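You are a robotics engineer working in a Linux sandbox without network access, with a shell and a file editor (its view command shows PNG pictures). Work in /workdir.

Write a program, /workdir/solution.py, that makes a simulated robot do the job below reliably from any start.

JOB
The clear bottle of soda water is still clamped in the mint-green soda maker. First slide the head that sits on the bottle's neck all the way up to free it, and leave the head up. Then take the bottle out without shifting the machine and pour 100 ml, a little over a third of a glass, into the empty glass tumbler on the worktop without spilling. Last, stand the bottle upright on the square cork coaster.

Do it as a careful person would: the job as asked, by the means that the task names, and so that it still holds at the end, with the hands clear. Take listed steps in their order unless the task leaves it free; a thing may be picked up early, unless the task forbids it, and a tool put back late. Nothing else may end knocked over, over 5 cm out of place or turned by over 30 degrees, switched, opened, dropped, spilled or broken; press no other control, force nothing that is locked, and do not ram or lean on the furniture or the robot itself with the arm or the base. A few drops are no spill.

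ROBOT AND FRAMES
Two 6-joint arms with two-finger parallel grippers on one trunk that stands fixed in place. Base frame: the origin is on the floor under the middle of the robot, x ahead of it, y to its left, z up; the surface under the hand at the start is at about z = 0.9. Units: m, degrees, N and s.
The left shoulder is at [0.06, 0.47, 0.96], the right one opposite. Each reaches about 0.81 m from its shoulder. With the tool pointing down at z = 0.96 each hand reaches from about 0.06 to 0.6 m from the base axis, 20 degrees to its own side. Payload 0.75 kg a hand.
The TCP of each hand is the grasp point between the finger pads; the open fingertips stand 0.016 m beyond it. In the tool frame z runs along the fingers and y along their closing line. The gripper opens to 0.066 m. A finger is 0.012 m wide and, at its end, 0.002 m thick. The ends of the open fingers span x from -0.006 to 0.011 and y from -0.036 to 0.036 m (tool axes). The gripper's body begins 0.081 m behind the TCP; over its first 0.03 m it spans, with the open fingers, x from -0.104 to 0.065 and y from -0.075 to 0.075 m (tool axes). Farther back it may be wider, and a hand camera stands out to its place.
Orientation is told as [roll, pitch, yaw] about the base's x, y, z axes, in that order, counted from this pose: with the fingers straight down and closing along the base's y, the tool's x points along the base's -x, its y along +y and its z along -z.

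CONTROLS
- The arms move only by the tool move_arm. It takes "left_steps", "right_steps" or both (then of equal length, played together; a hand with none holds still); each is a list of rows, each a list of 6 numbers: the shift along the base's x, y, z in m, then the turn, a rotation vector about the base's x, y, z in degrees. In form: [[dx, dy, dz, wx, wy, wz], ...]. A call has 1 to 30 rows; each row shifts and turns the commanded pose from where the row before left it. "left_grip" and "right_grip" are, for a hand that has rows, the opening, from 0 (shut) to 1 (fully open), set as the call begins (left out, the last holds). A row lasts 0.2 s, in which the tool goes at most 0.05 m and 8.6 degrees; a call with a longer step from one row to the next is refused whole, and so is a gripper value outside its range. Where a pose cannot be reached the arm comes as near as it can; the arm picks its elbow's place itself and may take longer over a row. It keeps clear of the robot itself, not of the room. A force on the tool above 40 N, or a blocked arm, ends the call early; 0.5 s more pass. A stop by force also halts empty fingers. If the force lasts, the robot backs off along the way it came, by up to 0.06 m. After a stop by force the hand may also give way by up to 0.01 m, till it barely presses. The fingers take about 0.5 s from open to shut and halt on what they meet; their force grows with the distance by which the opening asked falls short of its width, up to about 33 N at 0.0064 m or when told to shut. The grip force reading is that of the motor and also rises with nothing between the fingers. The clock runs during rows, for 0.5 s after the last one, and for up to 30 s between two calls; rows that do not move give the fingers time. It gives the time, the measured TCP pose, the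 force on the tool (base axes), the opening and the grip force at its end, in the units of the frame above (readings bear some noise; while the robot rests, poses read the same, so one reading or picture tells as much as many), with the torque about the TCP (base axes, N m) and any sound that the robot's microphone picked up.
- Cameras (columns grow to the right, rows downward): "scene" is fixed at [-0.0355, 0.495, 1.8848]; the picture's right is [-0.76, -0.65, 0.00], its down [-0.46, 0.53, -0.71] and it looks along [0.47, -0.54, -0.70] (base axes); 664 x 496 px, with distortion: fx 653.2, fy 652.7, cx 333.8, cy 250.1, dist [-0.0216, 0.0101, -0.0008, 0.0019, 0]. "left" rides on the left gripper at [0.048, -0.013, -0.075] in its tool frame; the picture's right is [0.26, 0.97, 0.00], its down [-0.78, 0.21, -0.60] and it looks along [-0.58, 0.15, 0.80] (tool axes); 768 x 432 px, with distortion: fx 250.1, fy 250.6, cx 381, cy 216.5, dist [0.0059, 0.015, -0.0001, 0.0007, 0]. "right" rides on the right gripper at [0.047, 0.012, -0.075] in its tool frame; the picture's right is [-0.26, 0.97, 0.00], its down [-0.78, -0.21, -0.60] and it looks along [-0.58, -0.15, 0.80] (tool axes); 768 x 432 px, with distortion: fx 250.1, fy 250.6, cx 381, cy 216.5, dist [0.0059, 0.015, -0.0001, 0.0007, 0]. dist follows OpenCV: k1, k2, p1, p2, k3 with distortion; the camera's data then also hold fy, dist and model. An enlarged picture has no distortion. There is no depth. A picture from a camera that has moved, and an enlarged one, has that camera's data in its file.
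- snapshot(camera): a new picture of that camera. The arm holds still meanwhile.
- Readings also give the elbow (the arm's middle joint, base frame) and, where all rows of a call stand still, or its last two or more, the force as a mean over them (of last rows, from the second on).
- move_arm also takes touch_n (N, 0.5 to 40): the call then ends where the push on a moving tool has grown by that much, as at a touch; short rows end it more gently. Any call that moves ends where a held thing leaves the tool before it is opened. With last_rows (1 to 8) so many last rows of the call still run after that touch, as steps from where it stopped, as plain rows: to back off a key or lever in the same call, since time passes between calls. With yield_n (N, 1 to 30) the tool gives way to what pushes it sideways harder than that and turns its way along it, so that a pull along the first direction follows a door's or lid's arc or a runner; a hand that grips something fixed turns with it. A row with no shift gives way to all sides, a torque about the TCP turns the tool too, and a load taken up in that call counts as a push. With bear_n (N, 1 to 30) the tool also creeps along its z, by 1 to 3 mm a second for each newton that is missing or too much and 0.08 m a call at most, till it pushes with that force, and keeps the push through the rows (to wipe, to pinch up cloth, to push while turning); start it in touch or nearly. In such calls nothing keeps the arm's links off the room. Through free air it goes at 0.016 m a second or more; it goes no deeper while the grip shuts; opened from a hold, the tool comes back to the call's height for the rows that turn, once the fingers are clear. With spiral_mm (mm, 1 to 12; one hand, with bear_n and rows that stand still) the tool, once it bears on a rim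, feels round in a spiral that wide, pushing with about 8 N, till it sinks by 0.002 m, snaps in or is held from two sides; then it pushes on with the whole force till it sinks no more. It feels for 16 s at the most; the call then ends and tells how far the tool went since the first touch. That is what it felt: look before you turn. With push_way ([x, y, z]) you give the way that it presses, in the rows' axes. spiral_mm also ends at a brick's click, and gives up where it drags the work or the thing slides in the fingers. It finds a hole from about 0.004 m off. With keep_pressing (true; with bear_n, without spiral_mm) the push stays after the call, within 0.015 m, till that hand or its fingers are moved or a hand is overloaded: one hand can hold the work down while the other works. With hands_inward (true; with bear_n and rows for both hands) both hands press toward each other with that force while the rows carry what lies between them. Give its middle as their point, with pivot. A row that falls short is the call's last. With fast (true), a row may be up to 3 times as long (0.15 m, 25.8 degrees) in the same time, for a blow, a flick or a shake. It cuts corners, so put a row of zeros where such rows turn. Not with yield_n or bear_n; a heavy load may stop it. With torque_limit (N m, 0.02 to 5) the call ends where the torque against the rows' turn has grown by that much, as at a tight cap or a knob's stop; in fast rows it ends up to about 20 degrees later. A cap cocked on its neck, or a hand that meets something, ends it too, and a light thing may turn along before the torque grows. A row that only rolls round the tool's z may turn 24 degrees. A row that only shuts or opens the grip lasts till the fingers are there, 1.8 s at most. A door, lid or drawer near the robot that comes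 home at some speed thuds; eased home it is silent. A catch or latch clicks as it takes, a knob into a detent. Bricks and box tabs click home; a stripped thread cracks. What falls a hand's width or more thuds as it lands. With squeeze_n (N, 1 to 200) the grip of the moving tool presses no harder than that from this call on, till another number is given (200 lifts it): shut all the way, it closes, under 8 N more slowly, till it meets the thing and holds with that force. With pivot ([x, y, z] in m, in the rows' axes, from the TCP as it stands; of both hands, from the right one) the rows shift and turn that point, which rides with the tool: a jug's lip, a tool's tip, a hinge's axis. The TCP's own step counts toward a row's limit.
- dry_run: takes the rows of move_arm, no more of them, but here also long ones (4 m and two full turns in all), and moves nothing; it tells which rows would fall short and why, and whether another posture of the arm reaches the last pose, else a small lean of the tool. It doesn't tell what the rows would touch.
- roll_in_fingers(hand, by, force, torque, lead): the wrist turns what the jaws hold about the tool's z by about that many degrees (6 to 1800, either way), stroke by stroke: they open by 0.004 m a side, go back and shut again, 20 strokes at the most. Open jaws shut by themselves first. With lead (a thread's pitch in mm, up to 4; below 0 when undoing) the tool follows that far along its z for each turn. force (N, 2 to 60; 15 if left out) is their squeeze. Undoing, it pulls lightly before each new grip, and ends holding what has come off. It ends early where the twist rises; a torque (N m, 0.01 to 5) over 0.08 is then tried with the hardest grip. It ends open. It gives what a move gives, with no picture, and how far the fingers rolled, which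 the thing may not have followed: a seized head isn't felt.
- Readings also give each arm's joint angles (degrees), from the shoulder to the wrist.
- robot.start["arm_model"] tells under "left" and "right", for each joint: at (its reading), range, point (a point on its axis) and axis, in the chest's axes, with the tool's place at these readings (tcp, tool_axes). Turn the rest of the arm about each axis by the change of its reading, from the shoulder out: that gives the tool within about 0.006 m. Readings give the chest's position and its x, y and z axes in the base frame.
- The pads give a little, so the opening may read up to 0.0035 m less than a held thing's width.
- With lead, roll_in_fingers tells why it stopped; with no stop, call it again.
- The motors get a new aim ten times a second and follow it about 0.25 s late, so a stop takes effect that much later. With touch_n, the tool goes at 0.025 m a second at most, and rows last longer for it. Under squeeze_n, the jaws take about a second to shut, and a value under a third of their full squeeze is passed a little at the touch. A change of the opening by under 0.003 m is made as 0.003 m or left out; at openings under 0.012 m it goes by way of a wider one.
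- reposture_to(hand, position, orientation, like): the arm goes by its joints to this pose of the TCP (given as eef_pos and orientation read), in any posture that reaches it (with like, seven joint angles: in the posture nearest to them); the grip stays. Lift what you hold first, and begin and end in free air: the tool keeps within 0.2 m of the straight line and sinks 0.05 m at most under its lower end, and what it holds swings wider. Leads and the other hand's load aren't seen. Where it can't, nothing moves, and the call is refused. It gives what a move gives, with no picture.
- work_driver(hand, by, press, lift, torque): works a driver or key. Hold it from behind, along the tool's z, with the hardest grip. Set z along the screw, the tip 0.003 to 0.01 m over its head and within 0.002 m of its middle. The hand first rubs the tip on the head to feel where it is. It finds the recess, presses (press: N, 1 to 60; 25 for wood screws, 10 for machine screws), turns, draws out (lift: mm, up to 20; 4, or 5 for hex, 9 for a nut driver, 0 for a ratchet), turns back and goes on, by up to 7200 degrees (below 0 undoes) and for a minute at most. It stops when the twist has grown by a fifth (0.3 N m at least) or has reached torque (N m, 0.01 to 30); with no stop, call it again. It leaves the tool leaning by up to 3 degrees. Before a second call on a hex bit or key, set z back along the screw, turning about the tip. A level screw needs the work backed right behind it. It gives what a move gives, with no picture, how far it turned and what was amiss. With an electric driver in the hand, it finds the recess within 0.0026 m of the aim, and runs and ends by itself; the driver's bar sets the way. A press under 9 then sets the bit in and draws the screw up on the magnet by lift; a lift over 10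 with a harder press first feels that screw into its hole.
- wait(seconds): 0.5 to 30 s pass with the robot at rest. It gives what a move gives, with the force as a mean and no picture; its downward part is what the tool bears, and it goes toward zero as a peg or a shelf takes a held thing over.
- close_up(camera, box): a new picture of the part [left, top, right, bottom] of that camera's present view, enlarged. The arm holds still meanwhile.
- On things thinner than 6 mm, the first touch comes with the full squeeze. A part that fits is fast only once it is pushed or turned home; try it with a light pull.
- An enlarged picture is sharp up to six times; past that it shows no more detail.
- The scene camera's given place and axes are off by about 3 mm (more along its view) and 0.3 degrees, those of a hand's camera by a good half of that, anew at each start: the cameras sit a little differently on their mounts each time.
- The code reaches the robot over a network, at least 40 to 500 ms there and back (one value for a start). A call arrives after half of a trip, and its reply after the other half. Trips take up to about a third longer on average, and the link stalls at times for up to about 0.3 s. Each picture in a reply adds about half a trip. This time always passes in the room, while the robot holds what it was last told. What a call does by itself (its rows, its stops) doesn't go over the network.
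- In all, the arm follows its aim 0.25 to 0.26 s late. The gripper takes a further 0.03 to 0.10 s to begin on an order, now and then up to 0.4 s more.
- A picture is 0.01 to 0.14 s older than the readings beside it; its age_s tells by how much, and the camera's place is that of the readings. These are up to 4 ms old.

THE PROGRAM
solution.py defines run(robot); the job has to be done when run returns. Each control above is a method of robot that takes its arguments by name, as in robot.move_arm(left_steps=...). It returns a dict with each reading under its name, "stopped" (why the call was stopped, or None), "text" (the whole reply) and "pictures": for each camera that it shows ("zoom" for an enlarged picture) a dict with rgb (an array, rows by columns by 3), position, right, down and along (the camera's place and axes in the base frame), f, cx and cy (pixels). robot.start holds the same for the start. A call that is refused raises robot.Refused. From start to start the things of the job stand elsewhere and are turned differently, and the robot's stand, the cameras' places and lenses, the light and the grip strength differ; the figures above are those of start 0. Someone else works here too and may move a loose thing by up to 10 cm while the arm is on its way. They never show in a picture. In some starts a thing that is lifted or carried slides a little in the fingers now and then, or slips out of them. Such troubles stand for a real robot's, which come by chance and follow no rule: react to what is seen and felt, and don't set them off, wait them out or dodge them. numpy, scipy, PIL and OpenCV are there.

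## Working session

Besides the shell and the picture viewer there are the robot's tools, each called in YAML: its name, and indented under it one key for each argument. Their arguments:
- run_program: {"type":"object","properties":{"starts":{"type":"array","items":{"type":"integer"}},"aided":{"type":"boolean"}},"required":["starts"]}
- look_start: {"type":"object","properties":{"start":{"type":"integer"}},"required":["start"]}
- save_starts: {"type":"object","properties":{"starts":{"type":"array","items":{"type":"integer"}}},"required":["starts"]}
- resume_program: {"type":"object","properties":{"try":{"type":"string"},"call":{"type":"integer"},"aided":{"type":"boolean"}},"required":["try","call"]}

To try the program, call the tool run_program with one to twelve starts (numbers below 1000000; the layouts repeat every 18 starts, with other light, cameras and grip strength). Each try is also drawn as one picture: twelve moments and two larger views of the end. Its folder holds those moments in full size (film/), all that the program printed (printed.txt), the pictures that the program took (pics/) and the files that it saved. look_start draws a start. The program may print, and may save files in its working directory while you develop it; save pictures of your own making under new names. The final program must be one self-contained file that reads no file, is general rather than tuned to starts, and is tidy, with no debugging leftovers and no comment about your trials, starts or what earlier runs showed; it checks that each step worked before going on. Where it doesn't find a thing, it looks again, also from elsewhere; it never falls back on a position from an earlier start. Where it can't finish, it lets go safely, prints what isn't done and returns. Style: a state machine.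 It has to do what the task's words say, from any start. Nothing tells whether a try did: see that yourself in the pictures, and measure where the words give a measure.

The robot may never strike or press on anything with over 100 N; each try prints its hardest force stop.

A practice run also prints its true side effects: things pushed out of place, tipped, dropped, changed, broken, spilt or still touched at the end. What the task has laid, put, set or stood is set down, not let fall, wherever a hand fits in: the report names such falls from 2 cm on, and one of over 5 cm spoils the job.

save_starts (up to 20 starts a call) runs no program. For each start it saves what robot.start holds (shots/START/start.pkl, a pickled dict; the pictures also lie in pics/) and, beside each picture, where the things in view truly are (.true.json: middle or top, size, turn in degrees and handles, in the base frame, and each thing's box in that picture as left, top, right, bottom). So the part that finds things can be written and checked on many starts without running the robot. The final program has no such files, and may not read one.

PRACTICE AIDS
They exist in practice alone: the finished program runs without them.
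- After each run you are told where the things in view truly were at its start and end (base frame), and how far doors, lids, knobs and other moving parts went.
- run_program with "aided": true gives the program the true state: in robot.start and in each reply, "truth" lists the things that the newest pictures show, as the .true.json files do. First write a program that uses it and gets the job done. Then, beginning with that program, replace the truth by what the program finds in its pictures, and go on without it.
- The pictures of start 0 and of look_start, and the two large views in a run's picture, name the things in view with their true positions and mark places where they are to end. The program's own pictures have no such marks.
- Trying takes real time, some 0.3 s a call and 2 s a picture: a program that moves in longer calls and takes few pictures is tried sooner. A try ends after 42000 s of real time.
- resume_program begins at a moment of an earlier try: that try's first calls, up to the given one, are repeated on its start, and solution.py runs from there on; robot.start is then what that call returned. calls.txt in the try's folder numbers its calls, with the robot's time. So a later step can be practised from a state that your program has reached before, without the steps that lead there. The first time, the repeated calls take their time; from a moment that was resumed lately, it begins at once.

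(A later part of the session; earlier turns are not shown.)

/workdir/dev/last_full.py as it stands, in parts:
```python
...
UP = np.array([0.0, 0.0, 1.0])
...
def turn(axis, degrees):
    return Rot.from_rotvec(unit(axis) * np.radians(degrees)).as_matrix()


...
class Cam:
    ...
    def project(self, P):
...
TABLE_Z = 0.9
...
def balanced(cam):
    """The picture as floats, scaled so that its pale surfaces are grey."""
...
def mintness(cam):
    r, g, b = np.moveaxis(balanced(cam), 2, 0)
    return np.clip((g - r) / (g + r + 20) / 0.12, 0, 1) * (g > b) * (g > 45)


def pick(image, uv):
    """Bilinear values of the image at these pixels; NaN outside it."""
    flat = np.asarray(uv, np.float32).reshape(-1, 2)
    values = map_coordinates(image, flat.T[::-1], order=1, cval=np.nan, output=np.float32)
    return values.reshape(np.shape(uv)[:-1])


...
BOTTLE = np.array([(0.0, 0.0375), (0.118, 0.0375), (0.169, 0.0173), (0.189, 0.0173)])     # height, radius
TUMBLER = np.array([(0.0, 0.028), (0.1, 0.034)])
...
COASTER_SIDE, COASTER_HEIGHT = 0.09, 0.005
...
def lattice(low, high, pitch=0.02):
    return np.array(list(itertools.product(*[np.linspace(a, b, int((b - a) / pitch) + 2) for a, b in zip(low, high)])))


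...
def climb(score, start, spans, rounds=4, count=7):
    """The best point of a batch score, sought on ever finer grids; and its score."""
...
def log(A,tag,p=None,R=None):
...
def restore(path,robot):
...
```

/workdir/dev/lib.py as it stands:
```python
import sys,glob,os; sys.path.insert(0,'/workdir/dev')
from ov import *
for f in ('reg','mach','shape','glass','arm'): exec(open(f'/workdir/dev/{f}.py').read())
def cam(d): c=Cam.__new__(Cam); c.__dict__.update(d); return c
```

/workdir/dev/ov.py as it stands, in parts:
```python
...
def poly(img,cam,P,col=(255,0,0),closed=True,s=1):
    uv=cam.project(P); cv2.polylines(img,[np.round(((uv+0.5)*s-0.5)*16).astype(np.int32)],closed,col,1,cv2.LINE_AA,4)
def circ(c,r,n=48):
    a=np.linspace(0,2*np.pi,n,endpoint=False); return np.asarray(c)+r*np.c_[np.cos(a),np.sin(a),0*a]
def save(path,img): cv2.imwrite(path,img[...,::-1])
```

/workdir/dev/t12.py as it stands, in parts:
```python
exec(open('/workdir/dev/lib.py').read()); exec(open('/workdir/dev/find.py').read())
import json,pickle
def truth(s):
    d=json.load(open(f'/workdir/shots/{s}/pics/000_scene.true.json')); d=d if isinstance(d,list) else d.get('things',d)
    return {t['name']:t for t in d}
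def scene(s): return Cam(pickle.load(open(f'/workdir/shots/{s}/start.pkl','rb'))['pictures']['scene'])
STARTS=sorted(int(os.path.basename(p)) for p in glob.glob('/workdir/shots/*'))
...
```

```bash
cd /workdir; cat > dev/find.py <<'E'


def silhouettes(cam, feet, profile):
    """The outline of an upright vessel at each of these feet, as a closed chain of pixels."""
    heights = np.linspace(0, profile[-1, 0], int(profile[-1, 0] / 0.008))
    radii = np.interp(heights, *profile.T)
    away = cam.pos - feet
    edge = np.arccos(np.clip((radii + np.gradient(radii, heights) * (away[:, 2:] - heights)) / np.hypot(away[:, :1], away[:, 1:2]), -1, 1))
    bow = np.linspace(-1, 1, 12)[1:-1]
    angles = np.arctan2(away[:, 1:2], away[:, :1]) + np.hstack([edge[:, :1] * bow, edge, np.pi + (np.pi - edge[:, -1:]) * bow, -edge[:, ::-1]])
    heights = np.r_[0 * bow, heights, 0 * bow + heights[-1], heights[::-1]]
    radii = np.interp(heights, *profile.T)
    return cam.project(feet[:, None] + np.stack([radii * np.cos(angles), radii * np.sin(angles), heights + 0 * angles], -1))


def step_across(image, chains, gap):
    """By how much the image is lower so many pixels inside these closed chains than outside them."""
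    along = np.roll(chains, -1, -2) - np.roll(chains, 1, -2)
    normals = along[..., ::-1] * [1, -1] / (np.linalg.norm(along, axis=-1, keepdims=True) + 1e-9)
    normals *= np.sign(((chains - chains.mean(-2, keepdims=True)) * normals).sum((-2, -1), keepdims=True))
    return np.nan_to_num(pick(image, chains + gap * normals) - pick(image, chains - gap * normals))


def find_vessel(cam, profile, feet):
    """Near which of these feet a clear vessel stands, known by its dim and greenish outline; and how well that shows."""
    scale = cam.K[0, 0] / np.linalg.norm(feet.mean(0) - cam.pos)

    def scorer(gap):
        red, green, _ = np.moveaxis(np.log(cv2.GaussianBlur(cam.rgb.astype(np.float32), (0, 0), 0.6 * gap * scale) + 10), 2, 0)
        warmth = red - green

        def score(places):
            chains = silhouettes(cam, places, profile)
            dimmer, greener = step_across(red, chains, gap * scale), step_across(warmth, chains, gap * scale)
            plausible = (np.abs(dimmer) < 0.6) & (np.abs(greener) < 0.08)
            return (plausible * np.minimum(np.tanh(dimmer / 0.1), np.tanh(greener / 0.01))).mean(1)
        return score
    coarse = scorer(0.004)
    values = np.concatenate([coarse(part) for part in np.array_split(feet, len(feet) // 2000 + 1)])
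    foot, quality = climb(coarse, feet[values.argmax()], (0.004, 0.004, 0), 1)
    return climb(scorer(0.002), foot, (0.004, 0.004, 0), 2, 9)[0], quality


def find_coaster(cam, places):
    """Near which of these places the cork square lies, and how well its outline shows."""
    red, green, blue = np.moveaxis(np.log(balanced(cam)), 2, 0)
    cork = (np.clip((red - blue - 0.1) / 0.45, 0, 1) * (red - green < 0.42) * (red > 4)).astype(np.float32)
    scale = cam.K[0, 0] / np.linalg.norm(places.mean(0) - cam.pos)
    side = np.c_[np.ones(8), np.linspace(-0.8, 0.8, 8), np.zeros(8)] * COASTER_SIDE / 2
    square = np.vstack([side @ turn(UP, angle).T for angle in (0, 90, 180, 270)])

    def scorer(gap):
        image = cv2.GaussianBlur(cork, (0, 0), 0.5 * gap * scale)

        def score(poses):
            corners = square @ Rot.from_rotvec(poses[:, 2:] * UP).as_matrix().transpose(0, 2, 1)
            middles = np.c_[poses[:, :2], np.full(len(poses), TABLE_Z + COASTER_HEIGHT * 0.8)][:, None]
            inside, outside = (pick(image, cam.project(middles + corners * (1 + way * 2 * gap / COASTER_SIDE))) for way in (-1, 1))
            return np.nan_to_num(inside - outside).mean(1)
        return score
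    places = places[pick(cv2.GaussianBlur(cork, (0, 0), 0.015 * scale), cam.project(places)) > 0.25]
    if len(places) == 0:
        return None, 0.0
    coarse = scorer(0.007)
    poses = [np.c_[places[:, :2], np.full(len(places), yaw)] for yaw in np.radians(np.arange(0, 90, 10))]
    pose, quality = climb(scorer(0.004), np.vstack(poses)[np.concatenate([coarse(part) for part in poses]).argmax()], (0.006, 0.006, 0.15), 3)
    return np.r_[pose[:2], TABLE_Z + COASTER_HEIGHT], quality
E
cat > dev/t13.py <<'E'
exec(open('/workdir/dev/t12.py').read())
G=lattice((0.25,-0.6,.9),(0.75,0.45,.9),0.005)
for s in STARTS:
    c=scene(s); T=truth(s); f=np.r_[T['tumbler']['centre'][:2],.9]; k=np.array(T['cork coaster']['centre'])
    t0=time.time(); F,q=find_vessel(c,TUMBLER,G); t1=time.time()
    _,q2=find_vessel(c,TUMBLER,G[np.linalg.norm(G-f,axis=1)>0.04])
    t2=time.time(); K,r=find_coaster(c,G); t3=time.time(); _,r2=find_coaster(c,G[np.linalg.norm(G-k,axis=1)>0.06])
    print(s,'T',((F-f)[:2]*1000).round(),round(q,2),round(q2,2),'K',((K-k)[:2]*1000).round(),round(r,2),round(r2,2),'t %.1f %.1f'%(t1-t0,t3-t2))
E
python dev/t13.py
```

```text
0 T [ 6. -8.] 0.76 0.42 K [-0. -3.] 0.77 0.3 t 0.9 0.4
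1 T [1. 4.] 0.92 0.3 K [-1.  7.] 0.78 0.23 t 0.8 0.3
2 T [ 4. -6.] 0.93 0.42 K [ 3. -8.] 0.81 0.27 t 0.8 0.3
3 T [ 1. -2.] 0.87 0.48 K [-1. -0.] 0.8 0.4 t 0.8 0.7
4 T [ 1. -8.] 0.46 0.4 K [  3. -10.] 0.64 0.39 t 0.7 0.4
5 T [6. 0.] 0.9 0.35 K [6. 3.] 0.79 0.15 t 0.7 0.2
6 T [ 1. -3.] 0.89 0.45 K [ 2. -1.] 0.85 0.21 t 0.7 0.4
7 T [7. 1.] 0.79 0.43 K [8. 1.] 0.81 0.22 t 0.7 0.4
8 T [-9.  8.] 0.9 0.39 K [-11.  13.] 0.76 0.38 t 0.8 0.7
9 T [-1.  2.] 0.93 0.53 K [-0.  4.] 0.76 0.19 t 0.7 0.2
10 T [2. 9.] 0.92 0.38 K [ 2. 12.] 0.82 0.24 t 0.7 0.2
11 T [-0. -4.] 0.79 0.42 K [-0. -5.] 0.8 0.3 t 0.8 0.6
12 T [68. 40.] 0.34 0.34 K [-0. -1.] 0.75 0.19 t 0.7 0.2
13 T [-1.  4.] 0.69 0.41 K [-1.  7.] 0.56 0.19 t 0.7 0.2
14 T [ 9. -7.] 0.75 0.3 K [ 6. -9.] 0.79 0.23 t 0.7 0.8
15 T [-3.  4.] 0.79 0.41 K [-2.  6.] 0.71 0.14 t 0.7 0.1
16 T [-1.  2.] 0.89 0.36 K [1. 7.] 0.36 0.17 t 0.7 0.1
17 T [ 2. -5.] 0.83 0.34 K [ 1. -4.] 0.8 0.27 t 0.7 0.4
1018 T [  7. -10.] 0.88 0.39 K [  4. -11.] 0.77 0.35 t 0.8 0.7
1019 T [-4.  3.] 0.88 0.24 K [-6.  5.] 0.77 0.33 t 0.6 0.6
1020 T [ 3. -4.] 0.58 0.44 K [ 5. -6.] 0.68 0.37 t 0.7 0.4
1021 T [-3.  2.] 0.82 0.43 K [-4.  1.] 0.72 0.47 t 0.7 0.4
1022 T [3. 0.] 0.92 0.28 K [2. 2.] 0.79 0.07 t 0.6 0.1
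1023 T [-7.  5.] 0.83 0.34 K [-9.  9.] 0.75 0.38 t 0.7 0.6
1024 T [1. 3.] 0.82 0.41 K [-1.  6.] 0.8 0.33 t 0.7 0.5
1025 T [ 1. -7.] 0.87 0.37 K [ 1. -6.] 0.8 0.25 t 0.6 0.4
1026 T [14. -0.] 0.71 0.45 K [10.  6.] 0.72 0.43 t 0.6 0.4
1027 T [-0.  2.] 0.92 0.36 K [-1.  6.] 0.78 0.19 t 0.6 0.2
1028 T [2. 2.] 0.92 0.33 K [3. 4.] 0.77 0.23 t 0.6 0.2
1029 T [ 1. -5.] 0.51 0.33 K [ 2. -1.] 0.71 0.2 t 0.6 0.4
1030 T [6. 8.] 0.74 0.35 K [ 4. 11.] 0.81 0.27 t 0.6 0.3
1031 T [-5. -0.] 0.9 0.31 K [-8.  3.] 0.81 0.24 t 0.6 0.1
1032 T [ 8. -4.] 0.86 0.41 K [ 7. -4.] 0.82 0.27 t 0.6 0.6
1033 T [-5. -4.] 0.75 0.26 K [-7.  0.] 0.79 0.2 t 0.6 0.1
1034 T [-1.  1.] 0.81 0.36 K [-5. -1.] 0.86 0.27 t 0.6 0.5
1035 T [-0. -4.] 0.85 0.39 K [ 0. -5.] 0.75 0.21 t 0.6 0.4
1036 T [  0. -11.] 0.92 0.37 K [  1. -12.] 0.82 0.24 t 0.7 0.5
1037 T [1. 2.] 0.93 0.36 K [-1.  4.] 0.83 0.11 t 0.6 0.2
```

```bash
cd /workdir; python - <<'E'
s=open('dev/find.py').read()
a=s.index('def step_across'); b=s.index('def find_coaster')
s=s[:a]+'''def find_vessel(cams, profile, feet):
    """Near which of these feet a clear vessel stands, known by its dim and greenish outline; and how well that shows."""
    def scorer(gap):
        images = []
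        for cam in cams:
            sigma = 0.6 * gap * cam.K[0, 0] / np.linalg.norm(feet.mean(0) - cam.pos)
            colours = np.log(balanced(cam) + 10)
            pale = ((np.ptp(colours, axis=2) < 0.15) & (colours.min(2) > 4.1)).astype(np.float32)
            images.append([cv2.GaussianBlur(image * pale, (0, 0), sigma) for image in (colours[..., 0], colours[..., 0] - colours[..., 1], 1)])

        def score(places):
            votes, voters = 0, 0
            for cam, (red, warmth, pale) in zip(cams, images):
                chains = silhouettes(cam, places, profile)
                along = np.roll(chains, -1, 1) - np.roll(chains, 1, 1)
                normals = along[..., ::-1] * [-1, 1] / (np.linalg.norm(along, axis=2, keepdims=True) + 1e-9)
                sides = chains + np.multiply.outer([-gap, gap], normals * cam.K[0, 0] / np.linalg.norm(places - cam.pos, axis=1)[:, None, None])
                share = np.nan_to_num(pick(pale, sides)) + 1e-6
                dimmer, greener = (np.nan_to_num(np.diff(pick(image, sides) / share, axis=0)[0]) for image in (red, warmth))
                seen = share.min(0) > 0.5
                votes = votes + (seen * np.minimum(np.tanh(dimmer / 0.1), np.tanh(greener / 0.01))).mean(1)
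                voters = voters + seen.mean(1)
            return votes / (0.7 * voters + 0.3)
        return score
    coarse = scorer(0.004)
    values = np.concatenate([coarse(part) for part in np.array_split(feet, len(feet) // 2000 + 1)])
    foot, quality = climb(coarse, feet[values.argmax()], (0.004, 0.004, 0), 1)
    return climb(scorer(0.002), foot, (0.004, 0.004, 0), 2, 9)[0], quality


'''+s[b:]
open('dev/find.py','w').write(s)
E
cat > dev/t13.py <<'E'
exec(open('/workdir/dev/t12.py').read())
G=lattice((0.25,-0.6,.9),(0.75,0.45,.9),0.005)
o=[]
for s in STARTS:
    c=scene(s); T=truth(s); f=np.r_[T['tumbler']['centre'][:2],.9]; k=np.array(T['cork coaster']['centre'])
    F,q=find_vessel([c],TUMBLER,G)
    F2,q2=find_vessel([c],TUMBLER,G[np.linalg.norm(G-f,axis=1)>0.04])
    o.append(f'{s}:{((F-f)[:2]*1000).round().astype(int)} {q:.2f} {q2:.2f}({np.linalg.norm(F2-f)*100:.0f})')
print(' | '.join(o))
E
python dev/t13.py
```

```text
0:[ 6 -8] 0.76 0.45(12) | 1:[0 4] 0.94 0.42(18) | 2:[ 4 -7] 0.93 0.54(11) | 3:[ 0 -1] 0.89 0.48(20) | 4:[ 4 -9] 0.52 0.50(26) | 5:[5 0] 0.91 0.58(26) | 6:[ 1 -3] 0.92 0.53(15) | 7:[7 1] 0.78 0.47(22) | 8:[-9  9] 0.90 0.54(24) | 9:[-1  2] 0.92 0.60(30) | 10:[2 9] 0.92 0.55(12) | 11:[ 0 -5] 0.84 0.46(22) | 12:[137  21] 0.47 0.47(14) | 13:[-2  4] 0.67 0.46(13) | 14:[10 -8] 0.79 0.52(12) | 15:[-2 -9] 0.89 0.59(24) | 16:[-1  2] 0.89 0.56(25) | 17:[ 2 -5] 0.82 0.38(21) | 1018:[  7 -11] 0.88 0.51(12) | 1019:[-3  3] 0.88 0.57(36) | 1020:[  8 -12] 0.57 0.55(16) | 1021:[-3  1] 0.81 0.55(23) | 1022:[3 1] 0.92 0.53(24) | 1023:[-6  4] 0.86 0.47(37) | 1024:[0 3] 0.83 0.43(24) | 1025:[ 1 -7] 0.87 0.42(19) | 1026:[13  0] 0.68 0.54(20) | 1027:[0 2] 0.93 0.60(30) | 1028:[2 2] 0.93 0.55(16) | 1029:[  1 -14] 0.55 0.53(16) | 1030:[5 8] 0.74 0.41(21) | 1031:[-5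  0] 0.90 0.53(14) | 1032:[ 8 -6] 0.89 0.51(3) | 1033:[-5 -4] 0.79 0.44(21) | 1034:[-1  2] 0.83 0.55(17) | 1035:[ 0 -8] 0.87 0.63(21) | 1036:[  0 -11] 0.92 0.52(13) | 1037:[2 2] 0.93 0.56(17)
```

```bash
cd /workdir; cat > dev/v4.py <<'E'
exec(open('/workdir/dev/t12.py').read())
G=lattice((0.25,-0.6,.9),(0.75,0.45,.9),0.005)
ims=[]
for s in (4,12,1020,1029,1035,9):
    c=scene(s); T=truth(s); f=np.r_[T['tumbler']['centre'][:2],.9]
    F,q=find_vessel([c],TUMBLER,G); F2,q2=find_vessel([c],TUMBLER,G[np.linalg.norm(G-f,axis=1)>0.04])
    im=c.rgb.copy()
    for P,col in ((F,(255,0,0)),(F2,(0,0,255))):
        cv2.polylines(im,[np.round(silhouettes(c,P[None],TUMBLER)[0]*16).astype(np.int32)],True,col,1,cv2.LINE_AA,4)
    u=np.clip(c.project(f+[.05,0,.05]).astype(int),(170,130),(664-170,496-130)); ims.append(cv2.resize(im[u[1]-130:u[1]+130,u[0]-170:u[0]+170],None,fx=1.7,fy=1.7,interpolation=cv2.INTER_CUBIC))
save('pics/a.png',np.vstack([np.hstack(ims[:3]),np.hstack(ims[3:])]))
E
python dev/v4.py
```

```text
(no output)
```

View /workdir/pics/a.png

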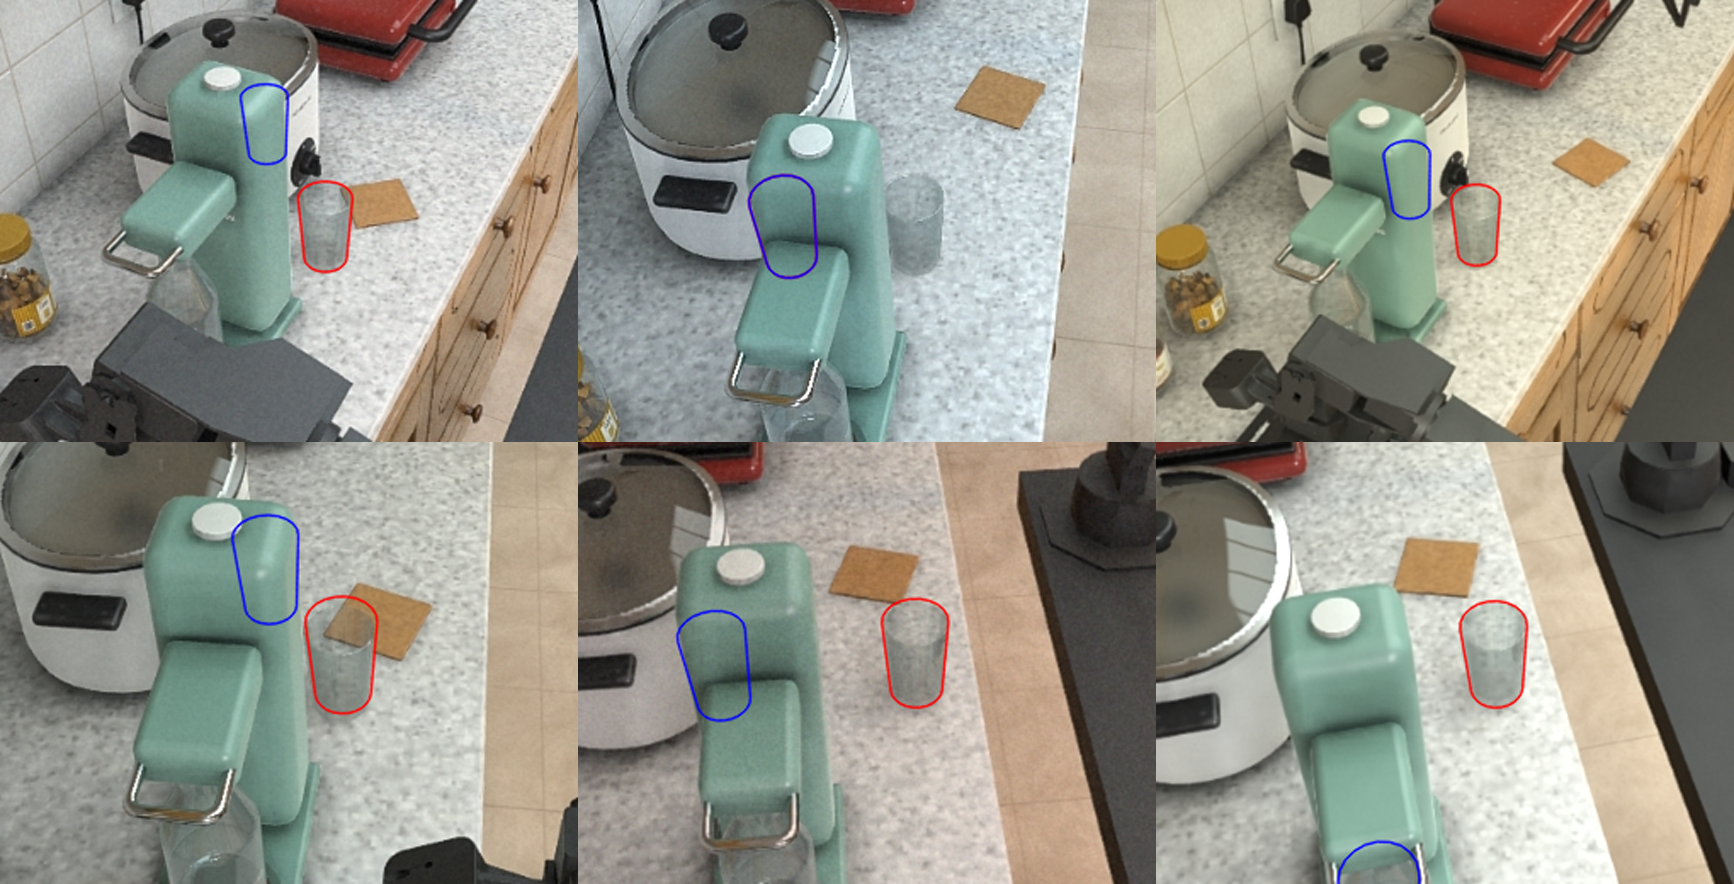

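```bash
cd /workdir; cat > dev/v5.py <<'E'
exec(open('/workdir/dev/t12.py').read())
for s in (12,1020,1035):
    c=scene(s); T=truth(s); b=np.array(T['soda gas button']['centre']); u=c.project(b+[-.048,0,-.1]).astype(int)
    B=balanced(c); print(B[u[1],u[0]-8],c.rgb[u[1],u[0]-8],np.ptp(np.log(B[u[1],u[0]-8]+10)))
    colours=np.log(B+10); pale = ((np.ptp(colours, axis=2) < 0.15) & (colours.min(2) > 4.1)).astype(np.float32); print(pale.mean(), pale[u[1]-5:u[1]+5,u[0]-12:u[0]-4].mean())
E
python dev/v5.py; grep -n "def find_vessel" -A3 dev/find.py; grep -c "def find_vessel" dev/*.py | grep -v :0
```

```text
16:def find_vessel(cams, profile, feet):
17-    """Near which of these feet a clear vessel stands, known by its dim and greenish outline; and how well that shows."""
18-    def scorer(gap):
19-        images = []
dev/find.py:1Traceback (most recent call last):
  File "/workdir/dev/v5.py", line 3, in <module>
    c=scene(s); T=truth(s); b=np.array(T['soda gas button']['centre']); u=c.project(b+[-.048,0,-.1]).astype(int)
                                       ~^^^^^^^^^^^^^^^^^^^
KeyError: 'soda gas button'
```

```bash
cd /workdir; sed -i "s/b=np.array(T\['soda gas button'\]\['centre'\])/b=np.array(T['soda maker']['centre'])+[0,-.065,.17]/" dev/v5.py; python dev/v5.py
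```

```text
Traceback (most recent call last):
  File "/workdir/dev/v5.py", line 3, in <module>
    c=scene(s); T=truth(s); b=np.array(T['soda maker']['centre'])+[0,-.065,.17]; u=c.project(b+[-.048,0,-.1]).astype(int)
                                       ~^^^^^^^^^^^^^^
KeyError: 'soda maker'
```

```bash
cd /workdir; cat > dev/v5.py <<'E'
exec(open('/workdir/dev/t12.py').read())
ims=[]
for s in (12,1020,1035):
    c=scene(s); B=balanced(c)
    colours=np.log(B+10); pale = ((np.ptp(colours, axis=2) < 0.15) & (colours.min(2) > 4.1)); m=mintness(c)>0.9
    print(pale.mean(), pale[m].mean(), np.median(B[m],axis=0), list(truth(s)))
E
python dev/v5.py
```

```text
0.5863534784298484 0.0 [112.812 146.19  138.8  ] ['soda maker head', 'soda bottle', 'tumbler', 'cork coaster', 'kitchen scale tare button', 'kitchen scale', 'stand mixer beater', 'mixer bowl', 'stand mixer head', 'sandwich press plate', 'sandwich press switch']
0.6295787990672367 0.0 [112.216 145.619 134.987] ['soda maker head', 'soda bottle', 'tumbler', 'cork coaster', 'kitchen scale tare button', 'kitchen scale', 'stand mixer beater', 'mixer bowl', 'stand mixer head', 'slow cooker heat dial', 'sandwich press plate']
0.532185192382433 0.0 [102.637 134.    126.249] ['soda maker head', 'soda bottle', 'tumbler', 'cork coaster', 'kitchen scale tare button', 'kitchen scale', 'stand mixer beater', 'mixer bowl', 'stand mixer head', 'sandwich press plate', 'sandwich press switch']
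```

```bash
cd /workdir; cat > dev/v5.py <<'E'
exec(open('/workdir/dev/t12.py').read())
c=scene(12); B=balanced(c); colours=np.log(B+10); pale = ((np.ptp(colours, axis=2) < 0.15) & (colours.min(2) > 4.1))
w=np.clip(128+(colours[...,1]-colours[...,0])*2000,0,255).astype(np.uint8)
save('pics/a.png',np.hstack([c.rgb,np.dstack([pale*255]*3).astype(np.uint8),np.dstack([w]*3)]))
G=lattice((0.25,-0.6,.9),(0.75,0.45,.9),0.005); print(find_vessel([c],TUMBLER,G), open('dev/find.py').read().count('plausible'))
E
python dev/v5.py
```

```text
(array([ 0.6  , -0.083,  0.9  ]), np.float64(0.4664344536630731)) 0
```

View /workdir/pics/a.png

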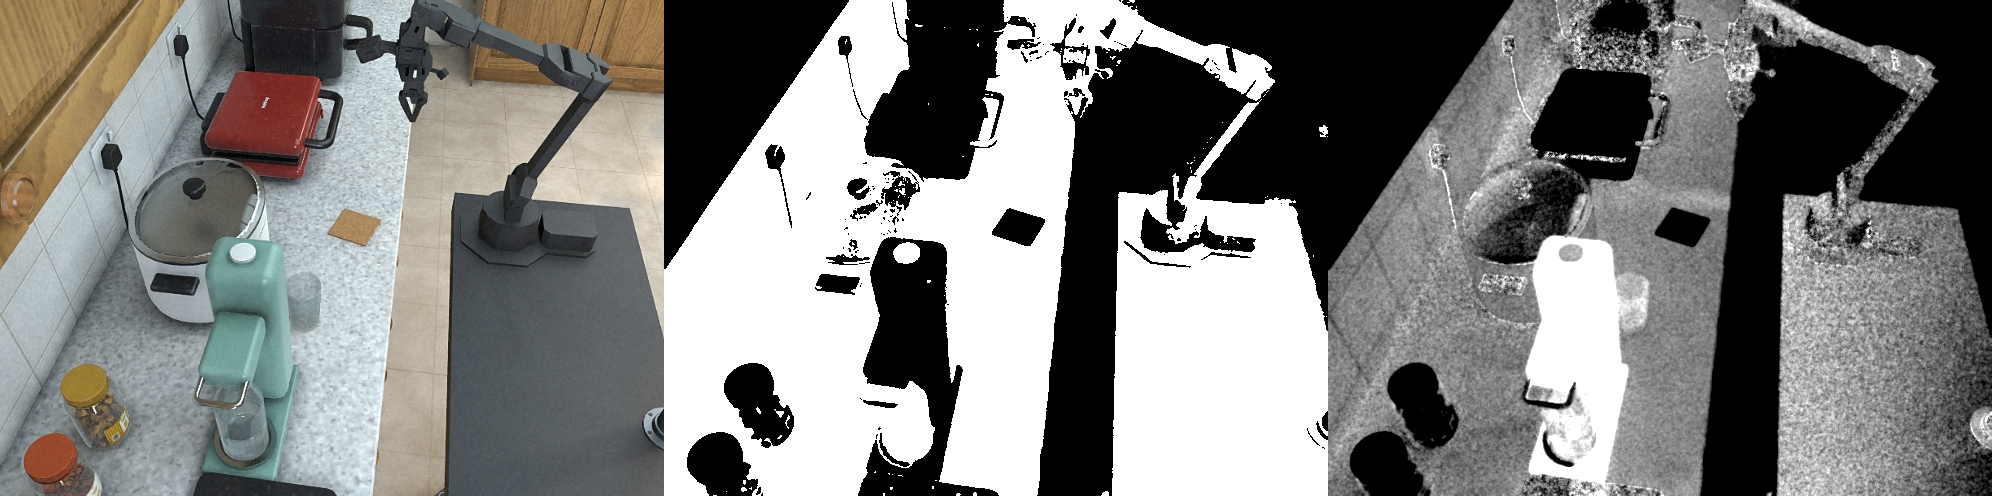

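```bash
cd /workdir; cat > dev/v5.py <<'E'
exec(open('/workdir/dev/t12.py').read())
c=scene(12); B=balanced(c); colours=np.log(B+10); pale = ((np.ptp(colours, axis=2) < 0.15) & (colours.min(2) > 4.1)).astype(np.float32)
ch=silhouettes(c,np.array([[.6,-.083,.9]]),TUMBLER); print(ch[0,::6].round(), pick(pale,ch).round(1))
print(find_vessel([c],TUMBLER,np.array([[.6,-.083,.9]])))
E
python dev/v5.py; sed -n 16,45p dev/find.py
```

```text
[[218. 328.]
 [239. 331.]
 [246. 314.]
 [244. 294.]
 [236. 274.]
 [207. 283.]
 [210. 304.]
 [216. 322.]] [[0.  0.  0.  0.  0.  0.  0.  0.  0.  0.  0.  0.  0.  0.  0.  0.  0.  0.  0.  0.  0.  0.  0.  0.  0.  0.  0.  0.  0.  0.  0.5 1.  1.  1.  1.  1.  1.  1.  1.  1.  1.  0.  0.  0. ]]
(array([ 0.6  , -0.083,  0.9  ]), np.float64(0.478868829731894))
def find_vessel(cams, profile, feet):
    """Near which of these feet a clear vessel stands, known by its dim and greenish outline; and how well that shows."""
    def scorer(gap):
        images = []
        for cam in cams:
            sigma = 0.6 * gap * cam.K[0, 0] / np.linalg.norm(feet.mean(0) - cam.pos)
            colours = np.log(balanced(cam) + 10)
            pale = ((np.ptp(colours, axis=2) < 0.15) & (colours.min(2) > 4.1)).astype(np.float32)
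            images.append([cv2.GaussianBlur(image * pale, (0, 0), sigma) for image in (colours[..., 0], colours[..., 0] - colours[..., 1], 1)])

        def score(places):
            votes, voters = 0, 0
            for cam, (red, warmth, pale) in zip(cams, images):
                chains = silhouettes(cam, places, profile)
                along = np.roll(chains, -1, 1) - np.roll(chains, 1, 1)
                normals = along[..., ::-1] * [-1, 1] / (np.linalg.norm(along, axis=2, keepdims=True) + 1e-9)
                sides = chains + np.multiply.outer([-gap, gap], normals * cam.K[0, 0] / np.linalg.norm(places - cam.pos, axis=1)[:, None, None])
                share = np.nan_to_num(pick(pale, sides)) + 1e-6
                dimmer, greener = (np.nan_to_num(np.diff(pick(image, sides) / share, axis=0)[0]) for image in (red, warmth))
                seen = share.min(0) > 0.5
                votes = votes + (seen * np.minimum(np.tanh(dimmer / 0.1), np.tanh(greener / 0.01))).mean(1)
                voters = voters + seen.mean(1)
            return votes / (0.7 * voters + 0.3)
        return score
    coarse = scorer(0.004)
    values = np.concatenate([coarse(part) for part in np.array_split(feet, len(feet) // 2000 + 1)])
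    foot, quality = climb(coarse, feet[values.argmax()], (0.004, 0.004, 0), 1)
    return climb(scorer(0.002), foot, (0.004, 0.004, 0), 2, 9)[0], quality
```

```bash
cd /workdir; python - <<'E'
s=open('dev/find.py').read()
s=s.replace("""            pale = ((np.ptp(colours, axis=2) < 0.15) & (colours.min(2) > 4.1)).astype(np.float32)
""","""            pale = ((np.ptp(colours, axis=2) < 0.15) & (colours.min(2) > 4.1)).astype(np.float32)
            pale = cv2.erode(pale, np.ones((5, 5), np.uint8))
""")
s=s.replace("""                seen = share.min(0) > 0.5
""","""                seen = (share.min(0) > 0.5) & (pick(pale, 0.7 * chains + 0.3 * chains.mean(1, keepdims=True)) > 0.5)
""")
open('dev/find.py','w').write(s)
E
python dev/t13.py
```

```text
0:[ 6 -8] 0.76 0.40(3) | 1:[0 4] 0.94 0.28(62) | 2:[ 4 -7] 0.93 0.42(3) | 3:[ 0 -1] 0.88 0.31(15) | 4:[  7 -15] 0.59 0.33(4) | 5:[5 0] 0.91 0.40(18) | 6:[ 1 -3] 0.92 0.43(4) | 7:[7 1] 0.80 0.26(23) | 8:[-9  9] 0.90 0.33(20) | 9:[-1  2] 0.92 0.55(30) | 10:[2 9] 0.92 0.39(11) | 11:[ 0 -5] 0.84 0.36(3) | 12:[ 0 -2] 0.54 0.35(17) | 13:[-1  4] 0.80 0.36(48) | 14:[10 -8] 0.84 0.38(3) | 15:[-1 -9] 0.89 0.55(3) | 16:[-1  2] 0.89 0.42(19) | 17:[ 2 -5] 0.82 0.39(3) | 1018:[  7 -11] 0.88 0.45(36) | 1019:[-3  3] 0.88 0.27(32) | 1020:[  7 -11] 0.61 0.34(4) | 1021:[-3  1] 0.81 0.42(23) | 1022:[3 1] 0.92 0.32(14) | 1023:[-6  4] 0.87 0.38(3) | 1024:[0 3] 0.83 0.30(19) | 1025:[ 1 -7] 0.87 0.42(19) | 1026:[14  0] 0.76 0.38(4) | 1027:[-1  2] 0.92 0.44(16) | 1028:[2 2] 0.93 0.33(27) | 1029:[  1 -14] 0.57 0.40(14) | 1030:[5 8] 0.75 0.41(21) | 1031:[-5  0] 0.90 0.56(13) | 1032:[ 8 -5] 0.89 0.56(3) | 1033:[-6 -4] 0.79 0.32(22) | 1034:[-2  1] 0.85 0.41(23) | 1035:[ 0 -7] 0.87 0.50(4) | 1036:[  0 -11] 0.92 0.44(3) | 1037:[1 2] 0.93 0.55(16)
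```

```bash
cd /workdir; cat > dev/t14.py <<'E'
exec(open('/workdir/dev/t12.py').read())
for f in ('dbg','job'): exec(open(f'/workdir/dev/{f}.py').read())
class Dev(Job): pass
G=lattice((0.25,-0.6,.9),(0.75,0.45,.9),0.005)
for r in ('019_start0','019_start1','020_start1'):
    job,_=restore(f'/workdir/runs/{r}/state_POUR.pkl',None); V=job.views; print(r,len(V),job.tumbler,job.bottle)
    j0,_=restore(f'/workdir/runs/{r}/state_RAISE_HEAD.pkl',None); T=j0.tumbler
    near=lambda p,d: G[np.linalg.norm(G-p,axis=1)<d]
    o=[]
    for i in range(9):
        F,q=find_vessel([V[i]],TUMBLER,near(T,.12)); o.append(f'{i}:{((F-T)[:2]*1000).round()} {q:.2f}')
    print(' T',' '.join(o)); t0=time.time(); F,q=find_vessel(V[2:9],TUMBLER,G); print(' all',((F-T)*1000).round(1),q,time.time()-t0)
    o=[]
    for i in range(9,13):
        F,q=find_vessel([V[i]],BOTTLE,near(job.bottle,.12)); F2,q2=find_vessel([V[i]],TUMBLER,near(job.tumbler,.12)); o.append(f'{i}:B{((F-job.bottle)[:2]*1000).round()} {q:.2f} T{((F2-job.tumbler)[:2]*1000).round()} {q2:.2f}')
    print(' ',' '.join(o))
    o=[]
    for i in range(13):
        F,q=find_coaster(V[i],near(job.coaster,.12)); o.append(f'{i}:{((F-job.coaster)[:2]*1000).round() if F is not None else 0} {q:.2f}')
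    print(' K',' '.join(o))
    if r=='019_start0':
        ims=[cv2.resize(v.rgb,(576,324)) for v in V[1:13]]; save('/workdir/pics/a.png',np.vstack([np.hstack(ims[i:i+3]) for i in range(0,12,3)]))
E
python dev/t14.py; grep -h "^things\|^at neck" runs/019_start?/log.txt | cut -c1-200
```

```text
019_start0 13 [ 0.4727 -0.0848  0.9   ] [0.3687 0.0238 0.9   ]
 T 0:[ 5. -4.] 0.76 1:[ 5. -5.] 0.76 2:[ 0. -1.] 0.75 3:[ 1. -2.] 0.73 4:[ 0. -2.] 0.80 5:[0. 2.] 0.82 6:[ 1. -0.] 0.73 7:[0. 0.] 0.28 8:[-1.  0.] 0.68
 all [-0.3 -0.3  0. ] 0.9751893200528502 6.091150999069214
  9:B[-0.  2.] 0.62 T[-25. 122.] 0.19 10:B[-4.  2.] 0.53 T[-3.  1.] 0.57 11:B[-1. -0.] 0.74 T[-3.  2.] 0.53 12:B[ 0. -2.] 0.72 T[-3.  1.] 0.57
 K 0:[-1.  0.] 0.80 1:[-1.  0.] 0.80 2:0 0.00 3:[-2.  1.] 0.87 4:[-2.  2.] 0.80 5:[-34. -14.] 0.11 6:[-3.  2.] 0.61 7:0 0.00 8:[-2.  0.] 0.36 9:0 0.00 10:[-1.  3.] 0.76 11:[-1. -0.] 0.80 12:0 0.00
019_start1 13 [0.3416 0.1246 0.9   ] [ 0.3917 -0.0512  0.9   ]
 T 0:[ 2. -2.] 0.93 1:[ 2. -1.] 0.94 2:[ 2. -1.] 0.94 3:[ 0. -3.] 0.14 4:[ 0. -0.] 0.73 5:[ 1. 16.] 0.79 6:[-0. -1.] 0.77 7:[ 1. -1.] 0.49 8:[-101.  -82.] 0.00
 all [ 0.5 -0.1  0. ] 1.0085703743972936 6.089330434799194
  9:B[-7. -5.] 0.71 T[2. 1.] 0.30 10:B[-2. -6.] 0.48 T[-0. -0.] 0.76 11:B[-1. -7.] 0.81 T[ 2. -1.] 0.81 12:B[-1. -5.] 0.81 T[2. 0.] 0.31
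 K 0:[0. 3.] 0.80 1:[0. 3.] 0.80 2:0 0.00 3:[-0.  3.] 0.87 4:[-1.  4.] 0.80 5:[0. 0.] 0.71 6:[-1.  3.] 0.90 7:0 0.00 8:[-19.  34.] 0.06 9:[ 70. -29.] 0.03 10:[-5.  3.] 0.18 11:[1. 2.] 0.51 12:[0. 3.] 0.59
020_start1 13 [0.3386 0.1316 0.9   ] [ 0.3873 -0.0521  0.9   ]
 T 0:[ 3. -2.] 0.93 1:[ 2. -1.] 0.94 2:[ 2. -1.] 0.95 3:[ 1. -2.] 0.14 4:[0. 0.] 0.74 5:[1. 6.] 0.79 6:[ 0. -1.] 0.81 7:[ 1. -2.] 0.49 8:[ 42. -93.] 0.01
 all [ 0.5 -0.7  0. ] 1.020547779363631 6.1181721687316895
  9:B[-5. -1.] 0.70 T[ 1. -2.] 0.34 10:B[-4.  7.] 0.46 T[-1. -0.] 0.73 11:B[ 1. -2.] 0.82 T[1. 3.] 0.76 12:B[-0. -1.] 0.81 T[ 30. -99.] 0.17
 K 0:[0. 3.] 0.80 1:[0. 3.] 0.80 2:0 0.00 3:[-0.  3.] 0.87 4:[-1.  3.] 0.80 5:[0. 0.] 0.72 6:[-1.  3.] 0.90 7:0 0.00 8:[-23.  39.] 0.06 9:[ 65. -25.] 0.06 10:[-5.  3.] 0.17 11:[1. 2.] 0.53 12:[0. 3.] 0.60
things [ 0.4727 -0.0848  0.9   ] [ 0.4707 -0.3598  0.9   ] [0.5117 0.1622 1.01  ] None [ 0.0007 -0.0028  0.    ]
at neck: t=103.9 p=[0.5134 0.1615 1.0912] err=[ 2.3 -1.  -0.3] rot=[-0.  -0.1 -0.1] q=[  46.   10.  111. -135.   43.  -39.] gap=0.066 F=[ 12. -11.  -4.] head=0.0 [0.511, 0.15, 1.194] B=[0.511, 0.165, 
things [ 0.4727 -0.0848  0.9   ] [ 0.4707 -0.3598  0.9   ] [0.3797 0.1942 1.034 ] None [ 0.0007 -0.0028  0.    ]
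things [ 0.4727 -0.0848  0.9   ] [ 0.4707 -0.3598  0.9   ] [0.3667 0.0212 0.994 ] [0.3687 0.0238 0.9   ] [ 0.0007 -0.0028  0.    ]
at neck: t=148.3 p=[0.3718 0.0241 1.0755] err=[ 3.   0.3 -0. ] rot=[-0.1 -0.2 -0.1] q=[ 72.  20.  99.  64. -53. 131.] gap=0.066 F=[ 4. 14. -5.] head=0.0001 [0.511, 0.15, 1.194] B=[0.366, 0.024, 0.994]
things [ 0.4727 -0.0848  0.9   ] [ 0.4707 -0.3598  0.9   ] [ 0.4507 -0.1878  1.015 ] [0.3687 0.0238 0.9   ] [ 0.0007 -0.0028  0.    ]
things [0.3416 0.1246 0.9   ] [ 0.4526 -0.2264  0.9   ] [0.5096 0.2696 1.01  ] None [-0.0014  0.0046  0.    ]
at neck: t=99.9 p=[0.5104 0.2705 1.0917] err=[ 2.5 -0.2  0.2] rot=[ 0.1 -0.1  0.2] q=[  37.    2.  121. -133.   47.  -40.] gap=0.0661 F=[-13.   6.  -1.] head=0.0026 [0.51, 0.252, 1.191] B=[0.51, 0.266
things [0.3416 0.1246 0.9   ] [ 0.4526 -0.2264  0.9   ] [0.3746 0.2816 1.031 ] None [-0.0014  0.0046  0.    ]
things [0.3416 0.1246 0.9   ] [ 0.4526 -0.2264  0.9   ] [ 0.3876 -0.0544  0.994 ] [ 0.3917 -0.0512  0.9   ] [-0.0014  0.0046  0.    ]
at neck: t=146.5 p=[ 0.3926 -0.0504  1.0754] err=[ 0.9  0.8 -0.1] rot=[0.1 0.1 0. ] q=[ 67.  13. 110.  60. -52. 133.] gap=0.0657 F=[ 8. 17. -3.] head=0.0026 [0.51, 0.252, 1.191] B=[0.389, -0.059, 0.99
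things [0.3416 0.1246 0.9   ] [ 0.4526 -0.2264  0.9   ] [0.3346 0.0196 1.017 ] [ 0.3917 -0.0512  0.9   ] [-0.0014  0.0046  0.    ]
```

```bash
cd /workdir
python - <<'E'
import numpy as np
g=np.mgrid[-37:37:1.0,-37:37:1.0,3:189:1.0].reshape(3,-1).T+.5
r=np.interp(g[:,2],[0,118,169,189],[35.7,35.7,15.4,15.4]); g=g[np.hypot(g[:,0],g[:,1])<r]
print('full',len(g)/1000)
for t in range(60,116,3):
    a=np.radians(t); z=-g[:,0]*np.sin(a)+g[:,2]*np.cos(a); lip=min(-15.4*np.sin(a)+189*np.cos(a),99) if t<=90 else -15.4*np.sin(a)+169*np.cos(a)
    print(t,round((z<lip).sum()/1000),end=' | ')
E
python - <<'E'
s=open('/workdir/dev/find.py').read()
s=s.replace("""    cork = (np.clip((red - blue - 0.1) / 0.45, 0, 1) * (red - green < 0.42) * (red > 4)).astype(np.float32)
""","""    cork = (np.clip((red - blue - 0.15) / 0.25, 0, 1) * (red - green < 0.42) * (red > 4)).astype(np.float32)
    pale = (np.clip((0.25 - np.abs(red - blue)) / 0.15, 0, 1) * (red > 4)).astype(np.float32)
""")
s=s.replace("""        image = cv2.GaussianBlur(cork, (0, 0), 0.5 * gap * scale)
""","""        images = [cv2.GaussianBlur(image, (0, 0), 0.5 * gap * scale) for image in (cork, pale)]
""")
s=s.replace("""(pick(image, cam.project(middles + corners * (1 + way * 2 * gap / COASTER_SIDE))) for way in (-1, 1))
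            return np.nan_to_num(inside - outside).mean(1)""","""(pick(image, cam.project(middles + corners * (1 + way * 2 * gap / COASTER_SIDE))) for image, way in zip(images, (-1, 1)))
            return np.nan_to_num(inside * outside).mean(1)""")
open('/workdir/dev/find.py','w').write(s)
E
cat > dev/t15.py <<'E'
exec(open('/workdir/dev/t12.py').read())
G=lattice((0.25,-0.6,.9),(0.75,0.45,.9),0.005); o=[]
for s in STARTS:
    c=scene(s); T=truth(s); k=np.array(T['cork coaster']['centre'])
    K,r=find_coaster(c,G); K2,r2=find_coaster(c,G[np.linalg.norm(G-k,axis=1)>0.08])
    o.append(f'{s}:{((K-k)[:2]*1000).round().astype(int)} {r:.2f} {r2:.2f}')
print(' | '.join(o))
E
echo; python dev/t15.py; python dev/t14.py | grep '^ K'
```

```text
full 586.14
60 547 | 63 535 | 66 518 | 69 496 | 72 466 | 75 423 | 78 368 | 81 307 | 84 245 | 87 184 | 90 130 | 93 83 | 96 47 | 99 23 | 102 12 | 105 6 | 108 3 | 111 1 | 114 1 | 
0:[ 0 -3] 0.74 0.31 | 1:[-1  7] 0.75 0.27 | 2:[ 3 -8] 0.74 0.29 | 3:[-1  0] 0.77 0.41 | 4:[  2 -10] 0.60 0.38 | 5:[6 3] 0.77 0.21 | 6:[ 2 -1] 0.81 0.24 | 7:[7 1] 0.77 0.26 | 8:[-11  13] 0.74 0.41 | 9:[0 4] 0.75 0.13 | 10:[ 2 12] 0.81 0.11 | 11:[ 0 -5] 0.73 0.38 | 12:[ 0 -1] 0.71 0.21 | 13:[-2  7] 0.59 0.18 | 14:[ 6 -9] 0.72 0.23 | 15:[-2  5] 0.72 0.00 | 16:[-1  8] 0.36 0.00 | 17:[ 1 -4] 0.77 0.28 | 1018:[  4 -11] 0.75 0.40 | 1019:[-6  5] 0.77 0.32 | 1020:[ 4 -6] 0.59 0.37 | 1021:[-4  1] 0.68 0.47 | 1022:[2 2] 0.79 0.11 | 1023:[-9  9] 0.74 0.31 | 1024:[-1  6] 0.79 0.35 | 1025:[ 1 -6] 0.76 0.29 | 1026:[10  6] 0.67 0.42 | 1027:[-1  6] 0.75 0.16 | 1028:[2 4] 0.74 0.24 | 1029:[ 1 -1] 0.73 0.12 | 1030:[ 4 11] 0.79 0.21 | 1031:[-8  2] 0.80 0.23 | 1032:[ 7 -4] 0.80 0.24 | 1033:[-7  0] 0.76 0.17 | 1034:[-4 -1] 0.90 0.23 | 1035:[ 0 -5] 0.70 0.20 | 1036:[  1 -12] 0.74 0.12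 | 1037:[-1  4] 0.82 0.13
 K 0:[-1.  0.] 0.77 1:[-1.  0.] 0.77 2:0 0.00 3:[-2.  1.] 0.85 4:[-2.  2.] 0.71 5:[-32. -12.] 0.11 6:[-2.  3.] 0.60 7:0 0.00 8:[-0. -1.] 0.36 9:0 0.00 10:[-1.  2.] 0.68 11:[-1.  0.] 0.78 12:0 0.00
 K 0:[0. 3.] 0.77 1:[0. 3.] 0.77 2:0 0.00 3:[-0.  3.] 0.85 4:[-1.  4.] 0.78 5:[0. 1.] 0.67 6:[-1.  3.] 0.88 7:0 0.00 8:[-27.  25.] 0.07 9:[20. -0.] 0.02 10:[-5.  3.] 0.21 11:[2. 2.] 0.54 12:[0. 3.] 0.62
 K 0:[0. 3.] 0.77 1:[0. 3.] 0.77 2:0 0.00 3:[-0.  3.] 0.85 4:[-1.  3.] 0.79 5:[0. 1.] 0.67 6:[-0.  3.] 0.88 7:0 0.00 8:[-27.  25.] 0.07 9:[ 14. -25.] 0.06 10:[4. 7.] 0.20 11:[2. 2.] 0.55 12:[0. 3.] 0.63
```

```bash
cd /workdir; cat > dev/v4.py <<'E'
exec(open('/workdir/dev/t12.py').read())
G=lattice((0.25,-0.6,.9),(0.75,0.45,.9),0.005)
ims=[]
for s in (1021,1026,16):
    c=scene(s); T=truth(s); f=np.array(T['cork coaster']['centre'])
    F,q=find_coaster(c,G); F2,q2=find_coaster(c,G[np.linalg.norm(G-f,axis=1)>0.08]); print(F,F2)
    im=c.rgb.copy()
    for P,col in ((F,(255,0,0)),(F2,(0,0,255))):
        if P is not None: poly(im,c,circ(P,.05),col)
    ims.append(im)
save('pics/a.png',np.hstack(ims))
E
python dev/v4.py
```

```text
[ 0.423 -0.367  0.905] [0.244 0.304 0.905]
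[ 0.48  -0.351  0.905] [0.249 0.287 0.905]
[ 0.512 -0.284  0.905] None
```

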